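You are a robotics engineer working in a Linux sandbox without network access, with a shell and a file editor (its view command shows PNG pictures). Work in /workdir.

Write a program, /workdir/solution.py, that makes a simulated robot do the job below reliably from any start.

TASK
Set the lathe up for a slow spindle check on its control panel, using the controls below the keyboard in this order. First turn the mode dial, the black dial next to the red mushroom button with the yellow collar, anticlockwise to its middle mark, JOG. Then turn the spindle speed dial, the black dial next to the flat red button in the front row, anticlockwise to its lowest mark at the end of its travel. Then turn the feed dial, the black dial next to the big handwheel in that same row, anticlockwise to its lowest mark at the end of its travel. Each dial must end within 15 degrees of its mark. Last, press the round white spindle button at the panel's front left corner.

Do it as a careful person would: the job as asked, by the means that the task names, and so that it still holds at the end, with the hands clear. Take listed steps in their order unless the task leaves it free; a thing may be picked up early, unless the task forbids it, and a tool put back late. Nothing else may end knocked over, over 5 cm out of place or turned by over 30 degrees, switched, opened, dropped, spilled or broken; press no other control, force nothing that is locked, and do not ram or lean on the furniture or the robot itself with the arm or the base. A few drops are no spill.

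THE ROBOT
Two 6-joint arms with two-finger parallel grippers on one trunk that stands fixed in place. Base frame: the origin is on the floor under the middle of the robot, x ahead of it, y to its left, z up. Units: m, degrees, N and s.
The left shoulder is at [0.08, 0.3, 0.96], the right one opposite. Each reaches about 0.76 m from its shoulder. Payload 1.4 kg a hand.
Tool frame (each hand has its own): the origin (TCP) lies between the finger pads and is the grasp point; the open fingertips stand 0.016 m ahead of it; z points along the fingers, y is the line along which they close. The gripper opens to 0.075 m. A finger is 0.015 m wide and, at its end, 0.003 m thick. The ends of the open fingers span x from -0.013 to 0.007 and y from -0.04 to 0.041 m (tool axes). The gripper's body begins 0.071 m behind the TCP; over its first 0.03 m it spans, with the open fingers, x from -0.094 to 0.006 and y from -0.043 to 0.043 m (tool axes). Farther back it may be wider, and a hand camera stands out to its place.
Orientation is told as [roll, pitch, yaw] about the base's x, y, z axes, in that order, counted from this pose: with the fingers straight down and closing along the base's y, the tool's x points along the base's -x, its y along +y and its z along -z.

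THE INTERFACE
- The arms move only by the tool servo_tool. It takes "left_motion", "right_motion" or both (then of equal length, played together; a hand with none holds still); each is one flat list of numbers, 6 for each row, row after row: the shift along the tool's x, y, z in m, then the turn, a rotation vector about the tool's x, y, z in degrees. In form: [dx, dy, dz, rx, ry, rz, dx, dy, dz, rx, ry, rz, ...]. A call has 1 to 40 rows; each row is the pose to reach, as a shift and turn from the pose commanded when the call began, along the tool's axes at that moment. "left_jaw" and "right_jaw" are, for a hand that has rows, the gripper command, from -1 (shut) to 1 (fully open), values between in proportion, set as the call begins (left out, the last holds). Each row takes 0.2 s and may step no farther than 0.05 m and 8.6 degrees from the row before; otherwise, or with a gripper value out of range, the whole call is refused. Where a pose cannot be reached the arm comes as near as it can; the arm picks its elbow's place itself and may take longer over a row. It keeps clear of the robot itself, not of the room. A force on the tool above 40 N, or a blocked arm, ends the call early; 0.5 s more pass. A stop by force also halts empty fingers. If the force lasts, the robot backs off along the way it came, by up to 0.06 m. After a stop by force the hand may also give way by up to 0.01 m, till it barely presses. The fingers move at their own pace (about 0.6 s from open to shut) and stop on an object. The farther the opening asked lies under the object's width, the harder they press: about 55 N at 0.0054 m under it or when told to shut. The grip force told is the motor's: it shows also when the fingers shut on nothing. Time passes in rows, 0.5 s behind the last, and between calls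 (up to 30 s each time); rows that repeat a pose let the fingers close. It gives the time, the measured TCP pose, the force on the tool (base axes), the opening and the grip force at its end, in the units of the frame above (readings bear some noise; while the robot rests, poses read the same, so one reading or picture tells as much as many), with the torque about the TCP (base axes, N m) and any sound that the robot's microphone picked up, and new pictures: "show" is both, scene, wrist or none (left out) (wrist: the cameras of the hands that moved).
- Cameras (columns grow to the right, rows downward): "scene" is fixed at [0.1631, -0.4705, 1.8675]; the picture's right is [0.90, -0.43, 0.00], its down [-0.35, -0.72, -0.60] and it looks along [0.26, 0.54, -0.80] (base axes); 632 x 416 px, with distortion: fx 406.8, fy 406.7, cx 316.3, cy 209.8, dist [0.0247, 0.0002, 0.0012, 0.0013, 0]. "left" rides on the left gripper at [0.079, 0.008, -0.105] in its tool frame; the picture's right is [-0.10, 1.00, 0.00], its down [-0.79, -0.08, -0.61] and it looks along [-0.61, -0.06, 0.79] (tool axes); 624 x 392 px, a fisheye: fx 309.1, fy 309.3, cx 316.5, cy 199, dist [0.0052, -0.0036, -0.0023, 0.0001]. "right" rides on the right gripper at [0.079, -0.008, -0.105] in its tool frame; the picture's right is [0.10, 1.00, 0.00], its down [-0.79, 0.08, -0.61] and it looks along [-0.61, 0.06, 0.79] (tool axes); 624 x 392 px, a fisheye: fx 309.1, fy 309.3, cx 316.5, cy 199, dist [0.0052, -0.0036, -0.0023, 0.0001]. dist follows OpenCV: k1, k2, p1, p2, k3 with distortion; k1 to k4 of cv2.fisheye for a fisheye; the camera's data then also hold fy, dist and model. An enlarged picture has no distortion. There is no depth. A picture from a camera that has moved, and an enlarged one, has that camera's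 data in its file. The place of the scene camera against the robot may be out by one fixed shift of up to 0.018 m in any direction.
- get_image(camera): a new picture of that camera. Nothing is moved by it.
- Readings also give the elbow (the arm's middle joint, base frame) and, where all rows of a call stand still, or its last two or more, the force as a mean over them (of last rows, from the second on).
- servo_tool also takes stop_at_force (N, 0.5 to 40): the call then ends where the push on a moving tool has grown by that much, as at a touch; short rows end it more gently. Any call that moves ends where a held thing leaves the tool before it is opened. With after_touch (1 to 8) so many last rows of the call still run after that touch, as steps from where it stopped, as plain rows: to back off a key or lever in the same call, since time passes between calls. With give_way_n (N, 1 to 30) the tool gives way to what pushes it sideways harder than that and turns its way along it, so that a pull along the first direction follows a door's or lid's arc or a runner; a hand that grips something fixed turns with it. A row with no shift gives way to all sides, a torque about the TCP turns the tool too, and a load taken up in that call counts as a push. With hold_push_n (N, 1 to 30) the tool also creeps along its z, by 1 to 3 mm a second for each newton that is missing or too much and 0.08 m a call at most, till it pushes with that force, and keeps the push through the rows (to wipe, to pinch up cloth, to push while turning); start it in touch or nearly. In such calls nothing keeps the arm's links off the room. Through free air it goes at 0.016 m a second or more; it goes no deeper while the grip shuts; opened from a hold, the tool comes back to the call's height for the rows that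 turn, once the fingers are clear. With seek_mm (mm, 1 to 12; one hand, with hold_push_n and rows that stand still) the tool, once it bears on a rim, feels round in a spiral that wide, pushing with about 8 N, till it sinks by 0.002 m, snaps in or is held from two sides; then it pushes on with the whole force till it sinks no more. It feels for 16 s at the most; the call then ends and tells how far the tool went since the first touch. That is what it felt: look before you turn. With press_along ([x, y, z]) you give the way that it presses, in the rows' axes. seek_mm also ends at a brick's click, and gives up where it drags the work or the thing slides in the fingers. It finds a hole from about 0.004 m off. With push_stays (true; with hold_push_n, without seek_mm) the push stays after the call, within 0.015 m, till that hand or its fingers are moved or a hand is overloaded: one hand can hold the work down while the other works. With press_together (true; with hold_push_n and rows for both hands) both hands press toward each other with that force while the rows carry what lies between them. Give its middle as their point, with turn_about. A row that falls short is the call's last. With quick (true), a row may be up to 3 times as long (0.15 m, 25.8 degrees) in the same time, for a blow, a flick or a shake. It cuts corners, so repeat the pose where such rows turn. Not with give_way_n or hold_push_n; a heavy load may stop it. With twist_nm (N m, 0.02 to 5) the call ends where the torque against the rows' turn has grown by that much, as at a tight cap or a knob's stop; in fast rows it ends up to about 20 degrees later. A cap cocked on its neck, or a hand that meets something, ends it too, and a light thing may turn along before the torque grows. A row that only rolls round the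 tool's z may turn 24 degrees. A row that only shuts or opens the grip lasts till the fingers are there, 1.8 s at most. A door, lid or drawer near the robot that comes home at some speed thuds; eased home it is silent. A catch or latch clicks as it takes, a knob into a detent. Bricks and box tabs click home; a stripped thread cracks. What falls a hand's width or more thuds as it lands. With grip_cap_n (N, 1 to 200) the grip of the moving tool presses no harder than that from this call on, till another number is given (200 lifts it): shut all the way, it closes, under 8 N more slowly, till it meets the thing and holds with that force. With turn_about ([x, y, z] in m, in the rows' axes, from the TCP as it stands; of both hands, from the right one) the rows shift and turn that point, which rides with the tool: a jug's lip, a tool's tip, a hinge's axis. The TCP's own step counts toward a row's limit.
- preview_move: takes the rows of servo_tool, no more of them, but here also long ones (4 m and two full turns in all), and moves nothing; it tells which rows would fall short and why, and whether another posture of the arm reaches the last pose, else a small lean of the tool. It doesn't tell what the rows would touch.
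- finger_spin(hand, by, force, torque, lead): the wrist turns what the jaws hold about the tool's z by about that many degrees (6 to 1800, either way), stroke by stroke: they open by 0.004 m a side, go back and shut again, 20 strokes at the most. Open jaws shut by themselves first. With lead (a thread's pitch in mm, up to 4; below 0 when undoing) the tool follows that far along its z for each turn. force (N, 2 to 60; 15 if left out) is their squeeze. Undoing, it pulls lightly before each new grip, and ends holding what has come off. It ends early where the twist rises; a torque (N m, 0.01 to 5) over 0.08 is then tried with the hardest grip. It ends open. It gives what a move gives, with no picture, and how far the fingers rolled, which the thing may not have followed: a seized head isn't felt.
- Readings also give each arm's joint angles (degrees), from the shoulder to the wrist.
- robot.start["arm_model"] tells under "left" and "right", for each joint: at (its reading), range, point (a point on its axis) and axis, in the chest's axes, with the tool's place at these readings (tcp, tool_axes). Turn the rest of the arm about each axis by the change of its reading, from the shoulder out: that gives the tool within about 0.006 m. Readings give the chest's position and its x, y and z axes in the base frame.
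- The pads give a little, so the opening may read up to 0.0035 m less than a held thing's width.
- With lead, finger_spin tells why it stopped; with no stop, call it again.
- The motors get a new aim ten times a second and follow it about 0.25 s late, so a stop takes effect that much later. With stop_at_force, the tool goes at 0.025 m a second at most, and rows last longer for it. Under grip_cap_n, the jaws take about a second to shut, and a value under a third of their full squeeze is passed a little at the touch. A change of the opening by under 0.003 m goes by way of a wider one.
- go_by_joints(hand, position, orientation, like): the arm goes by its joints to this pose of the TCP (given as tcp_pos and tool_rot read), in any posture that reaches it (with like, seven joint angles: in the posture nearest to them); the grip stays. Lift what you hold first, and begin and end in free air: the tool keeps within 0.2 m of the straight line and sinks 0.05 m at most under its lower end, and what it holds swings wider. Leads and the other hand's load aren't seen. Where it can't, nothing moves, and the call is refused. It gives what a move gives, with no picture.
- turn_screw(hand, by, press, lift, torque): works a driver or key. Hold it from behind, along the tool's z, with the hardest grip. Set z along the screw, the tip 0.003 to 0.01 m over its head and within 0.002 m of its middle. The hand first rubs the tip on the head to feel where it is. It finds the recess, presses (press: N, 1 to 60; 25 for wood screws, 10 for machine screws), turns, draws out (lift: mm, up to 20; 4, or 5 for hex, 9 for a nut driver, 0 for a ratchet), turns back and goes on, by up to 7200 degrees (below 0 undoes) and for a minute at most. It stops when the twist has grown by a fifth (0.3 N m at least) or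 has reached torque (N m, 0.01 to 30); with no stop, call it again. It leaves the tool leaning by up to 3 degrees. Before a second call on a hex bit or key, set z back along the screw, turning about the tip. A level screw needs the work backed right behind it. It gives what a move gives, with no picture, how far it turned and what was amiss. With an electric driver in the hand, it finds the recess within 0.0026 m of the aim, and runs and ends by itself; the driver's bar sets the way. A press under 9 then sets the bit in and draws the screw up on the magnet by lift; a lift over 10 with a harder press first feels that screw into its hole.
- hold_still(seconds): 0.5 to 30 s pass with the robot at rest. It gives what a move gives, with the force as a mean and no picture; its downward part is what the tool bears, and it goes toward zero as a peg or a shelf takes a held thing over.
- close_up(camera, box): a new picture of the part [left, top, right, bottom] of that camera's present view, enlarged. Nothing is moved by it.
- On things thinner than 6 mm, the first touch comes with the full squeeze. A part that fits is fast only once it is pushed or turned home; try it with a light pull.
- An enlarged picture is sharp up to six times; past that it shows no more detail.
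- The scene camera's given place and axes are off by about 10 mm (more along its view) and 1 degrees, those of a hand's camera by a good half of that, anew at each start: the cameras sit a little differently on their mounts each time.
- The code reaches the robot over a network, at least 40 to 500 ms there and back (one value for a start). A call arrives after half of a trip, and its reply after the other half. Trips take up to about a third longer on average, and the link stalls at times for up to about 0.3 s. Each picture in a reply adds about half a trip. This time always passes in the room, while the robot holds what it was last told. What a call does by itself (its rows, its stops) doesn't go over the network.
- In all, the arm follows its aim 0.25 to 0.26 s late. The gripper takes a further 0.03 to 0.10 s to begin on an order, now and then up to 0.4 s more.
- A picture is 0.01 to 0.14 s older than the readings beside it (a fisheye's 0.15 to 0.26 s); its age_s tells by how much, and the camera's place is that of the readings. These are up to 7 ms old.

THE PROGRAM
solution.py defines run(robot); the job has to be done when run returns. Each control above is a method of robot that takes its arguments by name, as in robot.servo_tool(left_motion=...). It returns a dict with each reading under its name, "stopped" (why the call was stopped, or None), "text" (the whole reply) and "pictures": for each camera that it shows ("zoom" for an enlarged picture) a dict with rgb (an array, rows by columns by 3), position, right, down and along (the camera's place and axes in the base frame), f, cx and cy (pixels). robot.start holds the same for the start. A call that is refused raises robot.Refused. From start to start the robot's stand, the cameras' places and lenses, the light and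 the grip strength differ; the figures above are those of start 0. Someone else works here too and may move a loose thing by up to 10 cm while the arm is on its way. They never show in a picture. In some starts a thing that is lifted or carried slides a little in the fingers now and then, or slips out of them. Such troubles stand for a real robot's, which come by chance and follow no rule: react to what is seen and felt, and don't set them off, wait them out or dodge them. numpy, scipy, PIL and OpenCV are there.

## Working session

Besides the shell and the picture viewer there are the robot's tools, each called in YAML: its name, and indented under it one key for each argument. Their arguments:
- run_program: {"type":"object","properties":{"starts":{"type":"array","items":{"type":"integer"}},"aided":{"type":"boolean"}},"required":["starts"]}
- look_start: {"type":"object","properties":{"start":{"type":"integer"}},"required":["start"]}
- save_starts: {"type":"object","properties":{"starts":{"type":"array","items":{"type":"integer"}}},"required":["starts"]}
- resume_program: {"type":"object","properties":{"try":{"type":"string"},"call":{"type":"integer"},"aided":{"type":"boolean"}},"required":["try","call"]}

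Start 0 reads:
time: 0.0
left_tcp_pos: [0.396, 0.2976, 0.8851]
left_tool_rot: [-0.4, 0.1, -0.5]
left_ft_force: [-0.2, 0.7, -0.5]
left_moment: [-0.02, -0.01, 0.02]
left_gripper_width: 0.075
left_grasp_force: 0.1
left_joint angles: [0.3, 26.7, 0.0, 93.3, 60.1, 89.6, -0.2]
left_elbow: [0.198, 0.2997, 1.1928]
right_tcp_pos: [0.398, -0.3001, 0.8843]
right_tool_rot: [-0.6, -0.2, 0.6]
right_ft_force: [-0.5, 0.1, 0.2]
right_moment: [-0.02, -0.01, 0.01]
right_gripper_width: 0.075
right_grasp_force: 0.1
right_joint angles: [0.3, 26.8, 0.0, 93.3, 59.7, 90.6, -0.3]
right_elbow: [0.1991, -0.2994, 1.1956]
chest position: [-0.0, 0.0001, 0.9601]
chest axes: [[1.0, 0.0, 0.0], [0.0, 1.0, 0.0], [0.0, 0.0, 1.0]]
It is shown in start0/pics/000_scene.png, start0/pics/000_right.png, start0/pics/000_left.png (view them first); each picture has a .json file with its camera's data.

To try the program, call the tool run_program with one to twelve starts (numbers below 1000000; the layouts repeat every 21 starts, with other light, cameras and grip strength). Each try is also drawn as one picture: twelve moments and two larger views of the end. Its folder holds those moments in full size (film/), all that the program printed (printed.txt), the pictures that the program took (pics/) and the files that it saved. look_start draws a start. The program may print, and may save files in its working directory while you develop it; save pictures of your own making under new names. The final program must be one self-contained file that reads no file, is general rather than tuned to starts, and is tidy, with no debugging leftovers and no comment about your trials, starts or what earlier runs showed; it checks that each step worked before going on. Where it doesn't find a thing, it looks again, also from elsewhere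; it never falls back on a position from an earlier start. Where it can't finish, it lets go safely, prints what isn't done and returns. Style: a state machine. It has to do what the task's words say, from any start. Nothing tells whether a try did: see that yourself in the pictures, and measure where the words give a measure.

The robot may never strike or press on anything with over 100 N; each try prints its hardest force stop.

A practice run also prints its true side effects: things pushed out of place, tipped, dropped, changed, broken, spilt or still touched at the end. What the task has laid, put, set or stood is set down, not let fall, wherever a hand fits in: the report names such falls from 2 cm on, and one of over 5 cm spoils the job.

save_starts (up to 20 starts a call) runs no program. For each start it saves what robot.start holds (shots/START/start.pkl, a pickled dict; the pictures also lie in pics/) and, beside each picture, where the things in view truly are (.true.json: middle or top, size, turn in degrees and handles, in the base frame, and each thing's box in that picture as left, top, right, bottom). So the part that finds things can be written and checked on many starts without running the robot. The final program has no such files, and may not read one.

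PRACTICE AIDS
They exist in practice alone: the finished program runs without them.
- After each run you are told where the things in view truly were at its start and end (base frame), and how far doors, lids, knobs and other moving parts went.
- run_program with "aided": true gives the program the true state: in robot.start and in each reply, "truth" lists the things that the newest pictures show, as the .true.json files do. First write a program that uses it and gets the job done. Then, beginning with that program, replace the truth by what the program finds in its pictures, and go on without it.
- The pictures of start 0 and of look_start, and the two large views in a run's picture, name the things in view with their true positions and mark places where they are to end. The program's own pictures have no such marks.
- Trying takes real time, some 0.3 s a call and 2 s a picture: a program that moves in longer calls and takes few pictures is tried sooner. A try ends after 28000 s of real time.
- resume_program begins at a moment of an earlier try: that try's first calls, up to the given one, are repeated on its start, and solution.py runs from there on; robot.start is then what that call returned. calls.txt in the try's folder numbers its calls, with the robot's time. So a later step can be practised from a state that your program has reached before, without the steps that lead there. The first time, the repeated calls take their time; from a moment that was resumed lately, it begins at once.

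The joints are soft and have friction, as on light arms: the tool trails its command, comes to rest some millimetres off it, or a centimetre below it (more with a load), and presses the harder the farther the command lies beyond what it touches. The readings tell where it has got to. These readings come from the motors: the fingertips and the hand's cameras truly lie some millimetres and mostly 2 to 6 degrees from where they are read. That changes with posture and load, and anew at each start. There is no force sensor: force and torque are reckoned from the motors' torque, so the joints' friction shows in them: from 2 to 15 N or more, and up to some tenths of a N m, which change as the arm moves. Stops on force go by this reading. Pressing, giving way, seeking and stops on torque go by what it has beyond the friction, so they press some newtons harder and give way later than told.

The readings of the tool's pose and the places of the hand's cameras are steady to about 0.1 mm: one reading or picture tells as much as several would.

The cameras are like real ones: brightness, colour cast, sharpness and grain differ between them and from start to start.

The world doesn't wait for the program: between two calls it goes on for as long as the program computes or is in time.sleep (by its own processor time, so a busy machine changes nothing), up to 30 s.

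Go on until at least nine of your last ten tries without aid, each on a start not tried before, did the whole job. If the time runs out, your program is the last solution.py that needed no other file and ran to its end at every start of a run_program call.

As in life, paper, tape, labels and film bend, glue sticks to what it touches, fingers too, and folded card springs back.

```bash
cd /workdir; ls -laR . | head -50; cat start0/pics/*.json; nproc; free -g; python3 -V; pip list 2>/dev/null
```

```text
.:
total 16
drwxr-xr-x  4 agent agent 4096 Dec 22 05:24 .
drwxr-xr-x 22 root  root  4096 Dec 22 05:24 ..
drwxr-xr-x  2 agent agent 4096 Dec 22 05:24 pics
drwxr-xr-x  3 agent agent 4096 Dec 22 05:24 start0

./pics:
total 8
drwxr-xr-x 2 agent agent 4096 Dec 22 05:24 .
drwxr-xr-x 4 agent agent 4096 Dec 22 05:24 ..

./start0:
total 12
drwxr-xr-x 3 agent agent 4096 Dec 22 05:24 .
drwxr-xr-x 4 agent agent 4096 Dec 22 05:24 ..
drwxr-xr-x 2 agent agent 4096 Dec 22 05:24 pics

./start0/pics:
total 992
drwxr-xr-x 2 agent agent   4096 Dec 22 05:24 .
drwxr-xr-x 3 agent agent   4096 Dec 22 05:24 ..
-rw-r--r-- 1 agent agent    275 Jan  1  1970 000_left.json
-rw-r--r-- 1 agent agent 284411 Jan  1  1970 000_left.png
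-rw-r--r-- 1 agent agent    276 Jan  1  1970 000_right.json
-rw-r--r-- 1 agent agent 306540 Jan  1  1970 000_right.png
-rw-r--r-- 1 agent agent    275 Jan  1  1970 000_scene.json
-rw-r--r-- 1 agent agent 399915 Jan  1  1970 000_scene.png
{"position": [0.3164, 0.3061, 0.9914], "right": [0.107, 0.9942, -0.0058], "down": [0.7874, -0.0811, 0.6111], "along": [0.6071, -0.0699, -0.7915], "f": 309.1, "cx": 316.5, "cy": 199.0, "fy": 309.3, "dist": [0.0052, -0.0036, -0.0023, 0.0001], "model": "fisheye", "age_s": 0.21}{"position": [0.3186, -0.3082, 0.9892], "right": [-0.1076, 0.9942, -0.0091], "down": [0.7834, 0.0904, 0.6148], "along": [0.612, 0.0591, -0.7886], "f": 309.1, "cx": 316.5, "cy": 199.0, "fy": 309.3, "dist": [0.0052, -0.0036, -0.0023, 0.0001], "model": "fisheye", "age_s": 0.259}{"position": [0.1631, -0.4705, 1.8675], "right": [0.9021, -0.4316, 0.0], "down": [-0.3451, -0.7213, -0.6005], "along": [0.2592, 0.5417, -0.7996], "f": 406.8, "cx": 316.3, "cy": 209.8, "fy": 406.7, "dist": [0.0247, 0.0002, 0.0012, 0.0013, 0], "model": "radial", "age_s": 0.09}2
               total        used        free      shared  buff/cache   available
Mem:               3           0           3           0           0           3
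Swap:              0           0           0
Python 3.13.15
```

View /workdir/start0/pics/000_scene.png

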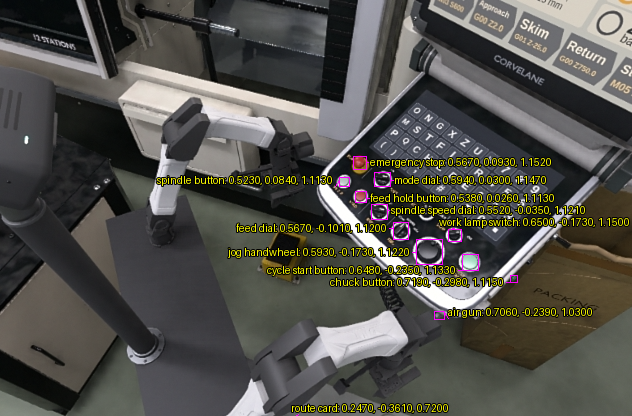

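View /workdir/start0/pics/000_right.png

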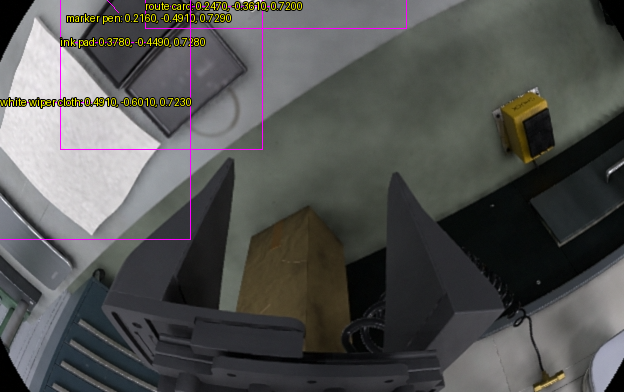

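View /workdir/start0/pics/000_left.png

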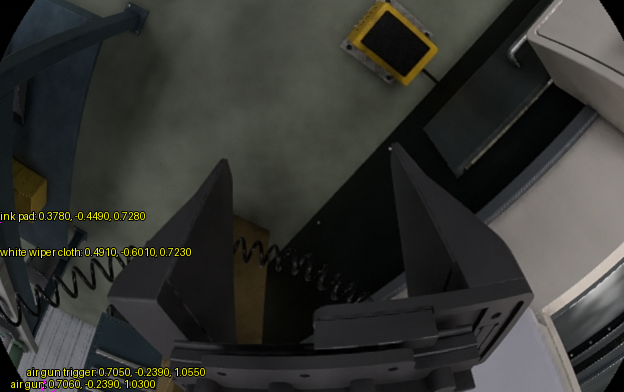

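save_starts:
  starts: [0,1,2,3,4,5,6,7,8,9,10,11,12,13,14,15,16,17,18,19]

```text
shots/0: start.pkl, pics/000_scene.true.json, pics/000_right.true.json, pics/000_left.true.json
shots/1: start.pkl, pics/000_scene.true.json, pics/000_right.true.json, pics/000_left.true.json
shots/2: start.pkl, pics/000_scene.true.json, pics/000_right.true.json, pics/000_left.true.json
shots/3: start.pkl, pics/000_scene.true.json, pics/000_right.true.json, pics/000_left.true.json
shots/4: start.pkl, pics/000_scene.true.json, pics/000_right.true.json, pics/000_left.true.json
shots/5: start.pkl, pics/000_scene.true.json, pics/000_right.true.json, pics/000_left.true.json
shots/6: start.pkl, pics/000_scene.true.json, pics/000_right.true.json, pics/000_left.true.json
shots/7: start.pkl, pics/000_scene.true.json, pics/000_right.true.json, pics/000_left.true.json
shots/8: start.pkl, pics/000_scene.true.json, pics/000_right.true.json, pics/000_left.true.json
shots/9: start.pkl, pics/000_scene.true.json, pics/000_right.true.json, pics/000_left.true.json
shots/10: start.pkl, pics/000_scene.true.json, pics/000_right.true.json, pics/000_left.true.json
shots/11: start.pkl, pics/000_scene.true.json, pics/000_right.true.json, pics/000_left.true.json
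shots/12: start.pkl, pics/000_scene.true.json, pics/000_right.true.json, pics/000_left.true.json
shots/13: start.pkl, pics/000_scene.true.json, pics/000_right.true.json, pics/000_left.true.json
shots/14: start.pkl, pics/000_scene.true.json, pics/000_right.true.json, pics/000_left.true.json
shots/15: start.pkl, pics/000_scene.true.json, pics/000_right.true.json, pics/000_left.true.json
shots/16: start.pkl, pics/000_scene.true.json, pics/000_right.true.json, pics/000_left.true.json
shots/17: start.pkl, pics/000_scene.true.json, pics/000_right.true.json, pics/000_left.true.json
shots/18: start.pkl, pics/000_scene.true.json, pics/000_right.true.json, pics/000_left.true.json
shots/19: start.pkl, pics/000_scene.true.json, pics/000_right.true.json, pics/000_left.true.json
```

```bash
cd /workdir; ls -la shots/0 shots/0/pics; cat shots/0/pics/000_scene.true.json; echo; python3 -c "
import pickle,pprint
d=pickle.load(open('shots/0/start.pkl','rb'))
for k,v in d.items():
    if k=='pictures':
        for c,p in v.items():
            print(c,{a:(b if a!='rgb' else b.shape) for a,b in p.items()})
    else: print(k,':',v)
"; python3 -c "
import numpy,scipy,cv2,PIL;print(numpy.__version__,scipy.__version__,cv2.__version__,PIL.__version__)"; python3 -c "import matplotlib"; python3 -c "import torch"; python3 -c "import sklearn"; python3 -c "import mujoco"; which gcc g++
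```

```text
shots/0:
total 2224
drwxr-xr-x  3 agent agent    4096 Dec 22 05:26 .
drwxr-xr-x 22 agent agent    4096 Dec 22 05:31 ..
drwxr-xr-x  2 agent agent    4096 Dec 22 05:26 pics
-rw-r--r--  1 agent agent 2261325 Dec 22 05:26 start.pkl

shots/0/pics:
total 996
drwxr-xr-x 2 agent agent   4096 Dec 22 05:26 .
drwxr-xr-x 3 agent agent   4096 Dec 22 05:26 ..
-rw-r--r-- 1 agent agent    275 Jan  1  1970 000_left.json
-rw-r--r-- 1 agent agent 289569 Jan  1  1970 000_left.png
-rw-r--r-- 1 agent agent   3243 Jan  1  1970 000_left.true.json
-rw-r--r-- 1 agent agent    276 Jan  1  1970 000_right.json
-rw-r--r-- 1 agent agent 309221 Jan  1  1970 000_right.png
-rw-r--r-- 1 agent agent   3245 Jan  1  1970 000_right.true.json
-rw-r--r-- 1 agent agent    275 Jan  1  1970 000_scene.json
-rw-r--r-- 1 agent agent 383176 Jan  1  1970 000_scene.png
-rw-r--r-- 1 agent agent   3479 Jan  1  1970 000_scene.true.json
{"time_s": 0.0, "things": [{"name": "mode dial", "centre": [0.594, 0.03, 1.147], "handles": [[0.591, 0.029, 1.154]], "moves": "turns", "axis": [0.41, 0.1, -0.91], "pivot": [0.599, 0.031, 1.137], "now": 120.0, "shut_open": [0.0, 120.0], "box": [374, 172, 390, 186]}, {"name": "spindle speed dial", "centre": [0.552, -0.035, 1.121], "handles": [[0.549, -0.035, 1.127]], "moves": "turns", "axis": [0.41, 0.1, -0.91], "pivot": [0.556, -0.033, 1.111], "now": 120.0, "shut_open": [0.0, 120.0], "box": [371, 204, 387, 219]}, {"name": "feed dial", "centre": [0.567, -0.101, 1.12], "handles": [[0.564, -0.102, 1.126]], "moves": "turns", "axis": [0.41, 0.1, -0.91], "pivot": [0.571, -0.1, 1.11], "now": 60.0, "shut_open": [0.0, 120.0], "box": [393, 222, 408, 239]}, {"name": "spindle button", "centre": [0.523, 0.084, 1.113], "handles": [[0.522, 0.084, 1.116]], "moves": "slides", "axis": [0.41, 0.1,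 -0.91], "now": -0.0, "shut_open": [0.0, 0.003], "box": [339, 177, 349, 186]}, {"name": "ink pad", "centre": [0.378, -0.449, 0.728], "size": [0.11, 0.144, 0.016], "yaw": -45.0, "tilt": 0, "foot_top_z": [0.72, 0.736]}, {"name": "route card", "centre": [0.247, -0.361, 0.72], "size": [0.148, 0.105, 0.001], "yaw": -37.0, "tilt": 0, "foot_top_z": [0.72, 0.721], "box": [291, 418, 305, 421]}, {"name": "marker pen", "centre": [0.216, -0.491, 0.729], "size": [0.135, 0.02, 0.018], "yaw": -51.0, "tilt": 0, "foot_top_z": [0.72, 0.738]}, {"name": "jog handwheel", "centre": [0.593, -0.173, 1.122], "handles": [[0.598, -0.172, 1.145]], "moves": "turns", "axis": [0.41, 0.1, -0.91], "pivot": [0.596, -0.172, 1.113], "now": 0.0, "shut_open": [0.0, 360.0], "box": [416, 239, 442, 264]}, {"name": "air gun", "centre": [0.706, -0.239, 1.03], "size": [0.283, 0.025, 0.027], "yaw": 14.0, "tilt": 17, "foot_top_z": [0.976, 1.084], "box": [434, 311, 444, 319]}, {"name": "white wiper cloth", "centre": [0.491, -0.601, 0.723], "corners": [[0.641, -0.589, 0.724], [0.476, -0.448, 0.723], [0.332, -0.615, 0.725], [0.498, -0.756, 0.723]], "top_z": 0.725, "own_corners": [[0.332, -0.615, 0.725], [0.498, -0.756, 0.723], [0.641, -0.589, 0.724], [0.476, -0.448, 0.723]], "lies_open": 1.0}, {"name": "air gun trigger", "centre": [0.705, -0.239, 1.055], "handles": [[0.66, -0.251, 1.045]], "moves": "turns", "axis": [0.25, -0.97, -0.01], "pivot": [0.749, -0.228, 1.061], "now": -0.0, "shut_open": [0.0, 5.0]}, {"name": "cycle start button", "centre": [0.648, -0.235, 1.133], "handles": [[0.647, -0.235, 1.136]], "moves": "slides", "axis": [0.41, 0.1, -0.91], "now": -0.0, "shut_open": [0.0, 0.003], "box": [462, 254, 478, 270]}, {"name": "emergency stop", "centre": [0.567, 0.093, 1.152], "handles": [[0.565, 0.093, 1.156]], "moves":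 "slides", "axis": [0.41, 0.1, -0.91], "now": 0.0, "shut_open": [0.0, 0.007], "box": [353, 156, 366, 169]}, {"name": "feed hold button", "centre": [0.538, 0.026, 1.113], "handles": [[0.537, 0.026, 1.116]], "moves": "slides", "axis": [0.41, 0.1, -0.91], "now": -0.0, "shut_open": [0.0, 0.003], "box": [355, 191, 366, 202]}, {"name": "work lamp switch", "centre": [0.65, -0.173, 1.15], "handles": [[0.648, -0.173, 1.156]], "moves": "turns", "axis": [0.41, 0.1, -0.91], "pivot": [0.655, -0.171, 1.139], "now": 90.0, "shut_open": [0.0, 90.0], "box": [448, 229, 461, 241]}, {"name": "chuck button", "centre": [0.719, -0.298, 1.115], "handles": [[0.719, -0.301, 1.115]], "moves": "slides", "axis": [-0.25, 0.97, 0.0], "now": -0.0, "shut_open": [0.0, 0.003], "box": [510, 275, 517, 282]}]}
stopped : None
text : time: 0.0
left_tcp_pos: [0.396, 0.2976, 0.8851]
left_tool_rot: [-0.4, 0.1, -0.5]
left_ft_force: [-0.2, 0.7, -0.5]
left_moment: [-0.02, -0.01, 0.02]
left_gripper_width: 0.075
left_grasp_force: 0.1
left_joint angles: [0.3, 26.7, 0.0, 93.3, 60.1, 89.6, -0.2]
left_elbow: [0.198, 0.2997, 1.1928]
right_tcp_pos: [0.398, -0.3001, 0.8843]
right_tool_rot: [-0.6, -0.2, 0.6]
right_ft_force: [-0.5, 0.1, 0.2]
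right_moment: [-0.02, -0.01, 0.01]
right_gripper_width: 0.075
right_grasp_force: 0.1
right_joint angles: [0.3, 26.8, 0.0, 93.3, 59.7, 90.6, -0.3]
right_elbow: [0.1991, -0.2994, 1.1956]
chest position: [-0.0, 0.0001, 0.9601]
chest axes: [[1.0, 0.0, 0.0], [0.0, 1.0, 0.0], [0.0, 0.0, 1.0]]
time : 0.0
left_tcp_pos : [0.396, 0.2976, 0.8851]
left_tool_rot : [-0.4, 0.1, -0.5]
left_ft_force : [-0.2, 0.7, -0.5]
left_moment : [-0.02, -0.01, 0.02]
left_gripper_width : 0.075
left_grasp_force : 0.1
left_joint angles : [0.3, 26.7, 0.0, 93.3, 60.1, 89.6, -0.2]
left_elbow : [0.198, 0.2997, 1.1928]
right_tcp_pos : [0.398, -0.3001, 0.8843]
right_tool_rot : [-0.6, -0.2, 0.6]
right_ft_force : [-0.5, 0.1, 0.2]
right_moment : [-0.02, -0.01, 0.01]
right_gripper_width : 0.075
right_grasp_force : 0.1
right_joint angles : [0.3, 26.8, 0.0, 93.3, 59.7, 90.6, -0.3]
right_elbow : [0.1991, -0.2994, 1.1956]
chest position : [-0.0, 0.0001, 0.9601]
chest axes : [[1.0, 0.0, 0.0], [0.0, 1.0, 0.0], [0.0, 0.0, 1.0]]
scene {'position': array([ 0.1631, -0.4705,  1.8675]), 'right': array([ 0.9021, -0.4316,  0.    ]), 'down': array([-0.3451, -0.7213, -0.6005]), 'along': array([ 0.2592,  0.5417, -0.7996]), 'f': 406.8, 'cx': 316.3, 'cy': 209.8, 'fy': 406.7, 'dist': array([0.0247, 0.0002, 0.0012, 0.0013, 0.    ]), 'model': 'radial', 'age_s': 0.09, 'rgb': (416, 632, 3)}
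right {'position': array([ 0.3186, -0.3082,  0.9892]), 'right': array([-0.1076,  0.9942, -0.0091]), 'down': array([0.7834, 0.0904, 0.6148]), 'along': array([ 0.612 ,  0.0591, -0.7886]), 'f': 309.1, 'cx': 316.5, 'cy': 199.0, 'fy': 309.3, 'dist': array([ 0.0052, -0.0036, -0.0023,  0.0001]), 'model': 'fisheye', 'age_s': 0.259, 'rgb': (392, 624, 3)}
left {'position': array([0.3164, 0.3061, 0.9914]), 'right': array([ 0.107 ,  0.9942, -0.0058]), 'down': array([ 0.7874, -0.0811,  0.6111]), 'along': array([ 0.6071, -0.0699, -0.7915]), 'f': 309.1, 'cx': 316.5, 'cy': 199.0, 'fy': 309.3, 'dist': array([ 0.0052, -0.0036, -0.0023,  0.0001]), 'model': 'fisheye', 'age_s': 0.21, 'rgb': (392, 624, 3)}
arm_model : {'left': {'at': [0.25, 26.66, 0.0, 93.33, 60.14, 89.59, -0.25], 'range': [[-148.0, 173.0], [-88.0, 118.0], [0.0, 0.0], [2.0, 175.0], [-88.0, 88.0], [2.0, 178.0], [-118.0, 118.0]], 'point': [[0.06, 0.3, -0.0409], [0.08, 0.2999, 0.0], [0.08, 0.2999, 0.0], [0.1985, 0.2994, 0.2359], [0.4406, 0.2983, 0.1654], [0.48, 0.2981, 0.0913], [0.4404, 0.2981, 0.0561]], 'axis': [[0.0, 0.0, -1.0], [0.0044, 1.0, 0.0], [0.0, 0.0, 0.0], [0.0044, 1.0, 0.0], [0.0044, 1.0, 0.0], [1.0, -0.0044, -0.0023], [0.0023, 0.0072, 1.0]], 'slides': [False, False, False, False, False, False, False], 'tcp': [0.3961, 0.2975, -0.0748], 'tool_axes': [[-1.0, 0.0087, 0.0022], [0.0087, 0.9999, -0.0072], [-0.0023, -0.0072, -1.0]]}, 'right': {'at': [0.31, 26.78, 0.0, 93.27, 59.72, 90.57, -0.31], 'range': [[-148.0, 173.0], [-88.0, 118.0], [0.0, 0.0], [2.0, 175.0], [-88.0, 88.0], [2.0, 178.0], [-118.0, 118.0]], 'point': [[0.06, -0.3, -0.0409], [0.08, -0.2999, 0.0], [0.08, -0.2999, 0.0], [0.199, -0.2992, 0.2357], [0.4411, -0.2979, 0.1649], [0.4808, -0.2977, 0.0911], [0.4415, -0.2983, 0.0556]], 'axis': [[0.0, 0.0, 1.0], [-0.0054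, 1.0, 0.0], [0.0, 0.0, 0.0], [-0.0054, 1.0, 0.0], [-0.0054, 1.0, 0.0], [-1.0, -0.0054, -0.0039], [0.0039, -0.0099, -0.9999]], 'slides': [False, False, False, False, False, False, False], 'tcp': [0.398, -0.3001, -0.0755], 'tool_axes': [[-0.9999, -0.0108, -0.0038], [-0.0107, 0.9999, -0.01], [0.0039, -0.0099, -0.9999]]}}
2.3.5 1.16.1 4.12.0 12.3.0Traceback (most recent call last):
  File "<string>", line 1, in <module>
    import matplotlib
ModuleNotFoundError: No module named 'matplotlib'
Traceback (most recent call last):
  File "<string>", line 1, in <module>
    import torch
ModuleNotFoundError: No module named 'torch'
Traceback (most recent call last):
  File "<string>", line 1, in <module>
    import sklearn
ModuleNotFoundError: No module named 'sklearn'
which: no gcc in (/usr/local/sbin:/usr/local/bin:/usr/sbin:/usr/bin:/sbin:/bin)
which: no g++ in (/usr/local/sbin:/usr/local/bin:/usr/sbin:/usr/bin:/sbin:/bin)
```

save_starts:
  starts: [20,21,22,23,24,25,26,27,28,29,30,31,32,33,34,35,36,37,38,39]

```text
shots/20: start.pkl, pics/000_scene.true.json, pics/000_right.true.json, pics/000_left.true.json
shots/21: start.pkl, pics/000_scene.true.json, pics/000_right.true.json, pics/000_left.true.json
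shots/22: start.pkl, pics/000_scene.true.json, pics/000_right.true.json, pics/000_left.true.json
shots/23: start.pkl, pics/000_scene.true.json, pics/000_right.true.json, pics/000_left.true.json
shots/24: start.pkl, pics/000_scene.true.json, pics/000_right.true.json, pics/000_left.true.json
shots/25: start.pkl, pics/000_scene.true.json, pics/000_right.true.json, pics/000_left.true.json
shots/26: start.pkl, pics/000_scene.true.json, pics/000_right.true.json, pics/000_left.true.json
shots/27: start.pkl, pics/000_scene.true.json, pics/000_right.true.json, pics/000_left.true.json
shots/28: start.pkl, pics/000_scene.true.json, pics/000_right.true.json, pics/000_left.true.json
shots/29: start.pkl, pics/000_scene.true.json, pics/000_right.true.json, pics/000_left.true.json
shots/30: start.pkl, pics/000_scene.true.json, pics/000_right.true.json, pics/000_left.true.json
shots/31: start.pkl, pics/000_scene.true.json, pics/000_right.true.json, pics/000_left.true.json
shots/32: start.pkl, pics/000_scene.true.json, pics/000_right.true.json, pics/000_left.true.json
shots/33: start.pkl, pics/000_scene.true.json, pics/000_right.true.json, pics/000_left.true.json
shots/34: start.pkl, pics/000_scene.true.json, pics/000_right.true.json, pics/000_left.true.json
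shots/35: start.pkl, pics/000_scene.true.json, pics/000_right.true.json, pics/000_left.true.json
shots/36: start.pkl, pics/000_scene.true.json, pics/000_right.true.json, pics/000_left.true.json
shots/37: start.pkl, pics/000_scene.true.json, pics/000_right.true.json, pics/000_left.true.json
shots/38: start.pkl, pics/000_scene.true.json, pics/000_right.true.json, pics/000_left.true.json
shots/39: start.pkl, pics/000_scene.true.json, pics/000_right.true.json, pics/000_left.true.json
```

```bash
cd /workdir; mkdir -p dev; cat > dev/summ.py <<'E'
import json,pickle,numpy as np
from PIL import Image
for s in range(40):
    t={x['name']:x for x in json.load(open(f'shots/{s}/pics/000_scene.true.json'))['things']}
    d=pickle.load(open(f'shots/{s}/start.pkl','rb'))
    p=d['pictures']['scene']
    def g(n): 
        x=t.get(n); 
        return (x['centre'],x['now'],x['shut_open']) if x else None
    print(s,g('mode dial'),g('spindle speed dial'),g('feed dial'),g('spindle button')[0],t['mode dial']['axis'],p['position'],round(p['f']),p['rgb'].shape)
ims=[pickle.load(open(f'shots/{s}/start.pkl','rb'))['pictures']['scene']['rgb'] for s in range(40)]
for k in range(4):
    W=Image.new('RGB',(632*3,416*3))
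    for i,im in enumerate(ims[k*9:k*9+9]):
        W.paste(Image.fromarray(im),((i%3)*632,(i//3)*416))
    W.save(f'dev/m{k}.png')
E
python3 dev/summ.py
```

```text
0 ([0.594, 0.03, 1.147], 120.0, [0.0, 120.0]) ([0.552, -0.035, 1.121], 120.0, [0.0, 120.0]) ([0.567, -0.101, 1.12], 60.0, [0.0, 120.0]) [0.523, 0.084, 1.113] [0.41, 0.1, -0.91] [ 0.1631 -0.4705  1.8675] 407 (416, 632, 3)
1 ([0.63, -0.005, 1.147], 120.0, [0.0, 120.0]) ([0.587, -0.07, 1.121], 120.0, [0.0, 120.0]) ([0.602, -0.136, 1.12], 60.0, [0.0, 120.0]) [0.559, 0.049, 1.113] [0.41, 0.1, -0.91] [-5.0000e-04 -5.7890e-01  1.6946e+00] 383 (416, 632, 3)
2 ([0.63, 0.065, 1.147], 120.0, [0.0, 120.0]) ([0.587, 0.001, 1.121], 120.0, [0.0, 120.0]) ([0.602, -0.066, 1.12], 60.0, [0.0, 120.0]) [0.559, 0.119, 1.113] [0.41, 0.1, -0.91] [ 0.2045 -0.5354  1.8284] 378 (416, 632, 3)
3 ([0.594, 0.03, 1.147], 120.0, [0.0, 120.0]) ([0.552, -0.035, 1.121], 120.0, [0.0, 120.0]) ([0.567, -0.101, 1.12], 60.0, [0.0, 120.0]) [0.523, 0.084, 1.113] [0.41, 0.1, -0.91] [0.2133 0.4858 1.8699] 394 (416, 632, 3)
4 ([0.63, -0.005, 1.147], 120.0, [0.0, 120.0]) ([0.587, -0.07, 1.121], 120.0, [0.0, 120.0]) ([0.602, -0.136, 1.12], 60.0, [0.0, 120.0]) [0.559, 0.049, 1.113] [0.41, 0.1, -0.91] [ 0.1953 -0.6567  1.7191] 375 (416, 632, 3)
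5 ([0.63, 0.065, 1.147], 120.0, [0.0, 120.0]) ([0.587, 0.001, 1.121], 120.0, [0.0, 120.0]) ([0.602, -0.066, 1.12], 60.0, [0.0, 120.0]) [0.559, 0.119, 1.113] [0.41, 0.1, -0.91] [-0.146   0.5096  1.6059] 393 (416, 632, 3)
6 ([0.594, 0.03, 1.147], 120.0, [0.0, 120.0]) ([0.552, -0.035, 1.121], 120.0, [0.0, 120.0]) ([0.567, -0.101, 1.12], 60.0, [0.0, 120.0]) [0.523, 0.084, 1.113] [0.41, 0.1, -0.91] [0.8244 0.2727 1.8802] 554 (416, 632, 3)
7 ([0.63, -0.005, 1.147], 120.0, [0.0, 120.0]) ([0.587, -0.07, 1.121], 120.0, [0.0, 120.0]) ([0.602, -0.136, 1.12], 60.0, [0.0, 120.0]) [0.559, 0.049, 1.113] [0.41, 0.1, -0.91] [0.0508 0.4984 1.7882] 379 (416, 632, 3)
8 ([0.63, 0.065, 1.147], 120.0, [0.0, 120.0]) ([0.587, 0.001, 1.121], 120.0, [0.0, 120.0]) ([0.602, -0.066, 1.12], 60.0, [0.0, 120.0]) [0.559, 0.119, 1.113] [0.41, 0.1, -0.91] [0.1538 0.4569 1.8723] 406 (416, 632, 3)
9 ([0.594, 0.03, 1.147], 120.0, [0.0, 120.0]) ([0.552, -0.035, 1.121], 120.0, [0.0, 120.0]) ([0.567, -0.101, 1.12], 60.0, [0.0, 120.0]) [0.523, 0.084, 1.113] [0.41, 0.1, -0.91] [-0.093  -0.5284  1.6464] 382 (416, 632, 3)
10 ([0.63, -0.005, 1.147], 120.0, [0.0, 120.0]) ([0.587, -0.07, 1.121], 120.0, [0.0, 120.0]) ([0.602, -0.136, 1.12], 60.0, [0.0, 120.0]) [0.559, 0.049, 1.113] [0.41, 0.1, -0.91] [ 0.1384 -0.6066  1.752 ] 383 (416, 632, 3)
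11 ([0.63, 0.065, 1.147], 120.0, [0.0, 120.0]) ([0.587, 0.001, 1.121], 120.0, [0.0, 120.0]) ([0.602, -0.066, 1.12], 60.0, [0.0, 120.0]) [0.559, 0.119, 1.113] [0.41, 0.1, -0.91] [ 0.2163 -0.6554  1.71  ] 358 (416, 632, 3)
12 ([0.594, 0.03, 1.147], 120.0, [0.0, 120.0]) ([0.552, -0.035, 1.121], 120.0, [0.0, 120.0]) ([0.567, -0.101, 1.12], 60.0, [0.0, 120.0]) [0.523, 0.084, 1.113] [0.41, 0.1, -0.91] [ 0.0545 -0.5914  1.7042] 372 (416, 632, 3)
13 ([0.63, -0.005, 1.147], 120.0, [0.0, 120.0]) ([0.587, -0.07, 1.121], 120.0, [0.0, 120.0]) ([0.602, -0.136, 1.12], 60.0, [0.0, 120.0]) [0.559, 0.049, 1.113] [0.41, 0.1, -0.91] [-0.0581 -0.5397  1.6829] 388 (416, 632, 3)
14 ([0.63, 0.065, 1.147], 120.0, [0.0, 120.0]) ([0.587, 0.001, 1.121], 120.0, [0.0, 120.0]) ([0.602, -0.066, 1.12], 60.0, [0.0, 120.0]) [0.559, 0.119, 1.113] [0.41, 0.1, -0.91] [ 0.0087 -0.4202  1.8288] 554 (416, 632, 3)
15 ([0.63, -0.005, 1.147], 120.0, [0.0, 120.0]) ([0.587, -0.07, 1.121], 120.0, [0.0, 120.0]) ([0.602, -0.136, 1.12], 60.0, [0.0, 120.0]) [0.559, 0.049, 1.113] [0.41, 0.1, -0.91] [ 0.171  -0.7112  1.6336] 365 (416, 632, 3)
16 ([0.63, 0.065, 1.147], 120.0, [0.0, 120.0]) ([0.587, 0.001, 1.121], 120.0, [0.0, 120.0]) ([0.602, -0.066, 1.12], 60.0, [0.0, 120.0]) [0.559, 0.119, 1.113] [0.41, 0.1, -0.91] [0.2287 0.4793 1.8793] 403 (416, 632, 3)
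17 ([0.63, 0.065, 1.147], 120.0, [0.0, 120.0]) ([0.587, 0.001, 1.121], 120.0, [0.0, 120.0]) ([0.602, -0.066, 1.12], 60.0, [0.0, 120.0]) [0.559, 0.119, 1.113] [0.41, 0.1, -0.91] [ 0.4662 -0.5047  1.8793] 554 (416, 632, 3)
18 ([0.63, 0.065, 1.147], 120.0, [0.0, 120.0]) ([0.587, 0.001, 1.121], 120.0, [0.0, 120.0]) ([0.602, -0.066, 1.12], 60.0, [0.0, 120.0]) [0.559, 0.119, 1.113] [0.41, 0.1, -0.91] [0.0877 0.6813 1.5998] 365 (416, 632, 3)
19 ([0.63, 0.065, 1.147], 120.0, [0.0, 120.0]) ([0.587, 0.001, 1.121], 120.0, [0.0, 120.0]) ([0.602, -0.066, 1.12], 60.0, [0.0, 120.0]) [0.559, 0.119, 1.113] [0.41, 0.1, -0.91] [ 0.1033 -0.5505  1.7757] 372 (416, 632, 3)
20 ([0.63, 0.065, 1.147], 120.0, [0.0, 120.0]) ([0.587, 0.001, 1.121], 120.0, [0.0, 120.0]) ([0.602, -0.066, 1.12], 60.0, [0.0, 120.0]) [0.559, 0.119, 1.113] [0.41, 0.1, -0.91] [0.8031 0.4225 1.8157] 554 (416, 632, 3)
21 ([0.594, 0.03, 1.147], 120.0, [0.0, 120.0]) ([0.552, -0.035, 1.121], 120.0, [0.0, 120.0]) ([0.567, -0.101, 1.12], 60.0, [0.0, 120.0]) [0.523, 0.084, 1.113] [0.41, 0.1, -0.91] [-0.0842  0.5187  1.6685] 388 (416, 632, 3)
22 ([0.63, -0.005, 1.147], 120.0, [0.0, 120.0]) ([0.587, -0.07, 1.121], 120.0, [0.0, 120.0]) ([0.602, -0.136, 1.12], 60.0, [0.0, 120.0]) [0.559, 0.049, 1.113] [0.41, 0.1, -0.91] [0.4967 0.5532 1.8372] 554 (416, 632, 3)
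23 ([0.63, 0.065, 1.147], 120.0, [0.0, 120.0]) ([0.587, 0.001, 1.121], 120.0, [0.0, 120.0]) ([0.602, -0.066, 1.12], 60.0, [0.0, 120.0]) [0.559, 0.119, 1.113] [0.41, 0.1, -0.91] [ 0.213  -0.5963  1.7739] 367 (416, 632, 3)
24 ([0.594, 0.03, 1.147], 120.0, [0.0, 120.0]) ([0.552, -0.035, 1.121], 120.0, [0.0, 120.0]) ([0.567, -0.101, 1.12], 60.0, [0.0, 120.0]) [0.523, 0.084, 1.113] [0.41, 0.1, -0.91] [0.0795 0.5212 1.7882] 387 (416, 632, 3)
25 ([0.63, -0.005, 1.147], 120.0, [0.0, 120.0]) ([0.587, -0.07, 1.121], 120.0, [0.0, 120.0]) ([0.602, -0.136, 1.12], 60.0, [0.0, 120.0]) [0.559, 0.049, 1.113] [0.41, 0.1, -0.91] [-0.1127  0.9004  1.7935] 518 (416, 632, 3)
26 ([0.63, 0.065, 1.147], 120.0, [0.0, 120.0]) ([0.587, 0.001, 1.121], 120.0, [0.0, 120.0]) ([0.602, -0.066, 1.12], 60.0, [0.0, 120.0]) [0.559, 0.119, 1.113] [0.41, 0.1, -0.91] [ 0.2629 -0.522   1.8546] 384 (416, 632, 3)
27 ([0.594, 0.03, 1.147], 120.0, [0.0, 120.0]) ([0.552, -0.035, 1.121], 120.0, [0.0, 120.0]) ([0.567, -0.101, 1.12], 60.0, [0.0, 120.0]) [0.523, 0.084, 1.113] [0.41, 0.1, -0.91] [ 0.4665 -0.5316  1.8585] 554 (416, 632, 3)
28 ([0.63, -0.005, 1.147], 120.0, [0.0, 120.0]) ([0.587, -0.07, 1.121], 120.0, [0.0, 120.0]) ([0.602, -0.136, 1.12], 60.0, [0.0, 120.0]) [0.559, 0.049, 1.113] [0.41, 0.1, -0.91] [ 0.1126 -0.6256  1.7216] 378 (416, 632, 3)
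29 ([0.63, 0.065, 1.147], 120.0, [0.0, 120.0]) ([0.587, 0.001, 1.121], 120.0, [0.0, 120.0]) ([0.602, -0.066, 1.12], 60.0, [0.0, 120.0]) [0.559, 0.119, 1.113] [0.41, 0.1, -0.91] [ 0.8166 -0.2914  1.8764] 548 (416, 632, 3)
30 ([0.594, 0.03, 1.147], 120.0, [0.0, 120.0]) ([0.552, -0.035, 1.121], 120.0, [0.0, 120.0]) ([0.567, -0.101, 1.12], 60.0, [0.0, 120.0]) [0.523, 0.084, 1.113] [0.41, 0.1, -0.91] [ 0.3254 -0.7363  1.6148] 352 (416, 632, 3)
31 ([0.63, -0.005, 1.147], 120.0, [0.0, 120.0]) ([0.587, -0.07, 1.121], 120.0, [0.0, 120.0]) ([0.602, -0.136, 1.12], 60.0, [0.0, 120.0]) [0.559, 0.049, 1.113] [0.41, 0.1, -0.91] [-0.0088 -0.4938  1.77  ] 399 (416, 632, 3)
32 ([0.63, 0.065, 1.147], 120.0, [0.0, 120.0]) ([0.587, 0.001, 1.121], 120.0, [0.0, 120.0]) ([0.602, -0.066, 1.12], 60.0, [0.0, 120.0]) [0.559, 0.119, 1.113] [0.41, 0.1, -0.91] [ 0.7847 -0.614   1.6435] 554 (416, 632, 3)
33 ([0.594, 0.03, 1.147], 120.0, [0.0, 120.0]) ([0.552, -0.035, 1.121], 120.0, [0.0, 120.0]) ([0.567, -0.101, 1.12], 60.0, [0.0, 120.0]) [0.523, 0.084, 1.113] [0.41, 0.1, -0.91] [ 0.0265 -0.5727  1.7061] 375 (416, 632, 3)
34 ([0.63, -0.005, 1.147], 120.0, [0.0, 120.0]) ([0.587, -0.07, 1.121], 120.0, [0.0, 120.0]) ([0.602, -0.136, 1.12], 60.0, [0.0, 120.0]) [0.559, 0.049, 1.113] [0.41, 0.1, -0.91] [ 0.1639 -0.5825  1.7856] 388 (416, 632, 3)
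35 ([0.63, 0.065, 1.147], 120.0, [0.0, 120.0]) ([0.587, 0.001, 1.121], 120.0, [0.0, 120.0]) ([0.602, -0.066, 1.12], 60.0, [0.0, 120.0]) [0.559, 0.119, 1.113] [0.41, 0.1, -0.91] [ 0.2321 -0.6648  1.7016] 356 (416, 632, 3)
36 ([0.63, -0.005, 1.147], 120.0, [0.0, 120.0]) ([0.587, -0.07, 1.121], 120.0, [0.0, 120.0]) ([0.602, -0.136, 1.12], 60.0, [0.0, 120.0]) [0.559, 0.049, 1.113] [0.41, 0.1, -0.91] [ 0.1695 -0.457   1.8909] 425 (416, 632, 3)
37 ([0.63, 0.065, 1.147], 120.0, [0.0, 120.0]) ([0.587, 0.001, 1.121], 120.0, [0.0, 120.0]) ([0.602, -0.066, 1.12], 60.0, [0.0, 120.0]) [0.559, 0.119, 1.113] [0.41, 0.1, -0.91] [0.1601 0.4668 1.8675] 404 (416, 632, 3)
38 ([0.63, 0.065, 1.147], 120.0, [0.0, 120.0]) ([0.587, 0.001, 1.121], 120.0, [0.0, 120.0]) ([0.602, -0.066, 1.12], 60.0, [0.0, 120.0]) [0.559, 0.119, 1.113] [0.41, 0.1, -0.91] [ 0.7175 -0.3694  1.8938] 554 (416, 632, 3)
39 ([0.63, 0.065, 1.147], 120.0, [0.0, 120.0]) ([0.587, 0.001, 1.121], 120.0, [0.0, 120.0]) ([0.602, -0.066, 1.12], 60.0, [0.0, 120.0]) [0.559, 0.119, 1.113] [0.41, 0.1, -0.91] [-0.0073  0.6264  1.6046] 373 (416, 632, 3)
```

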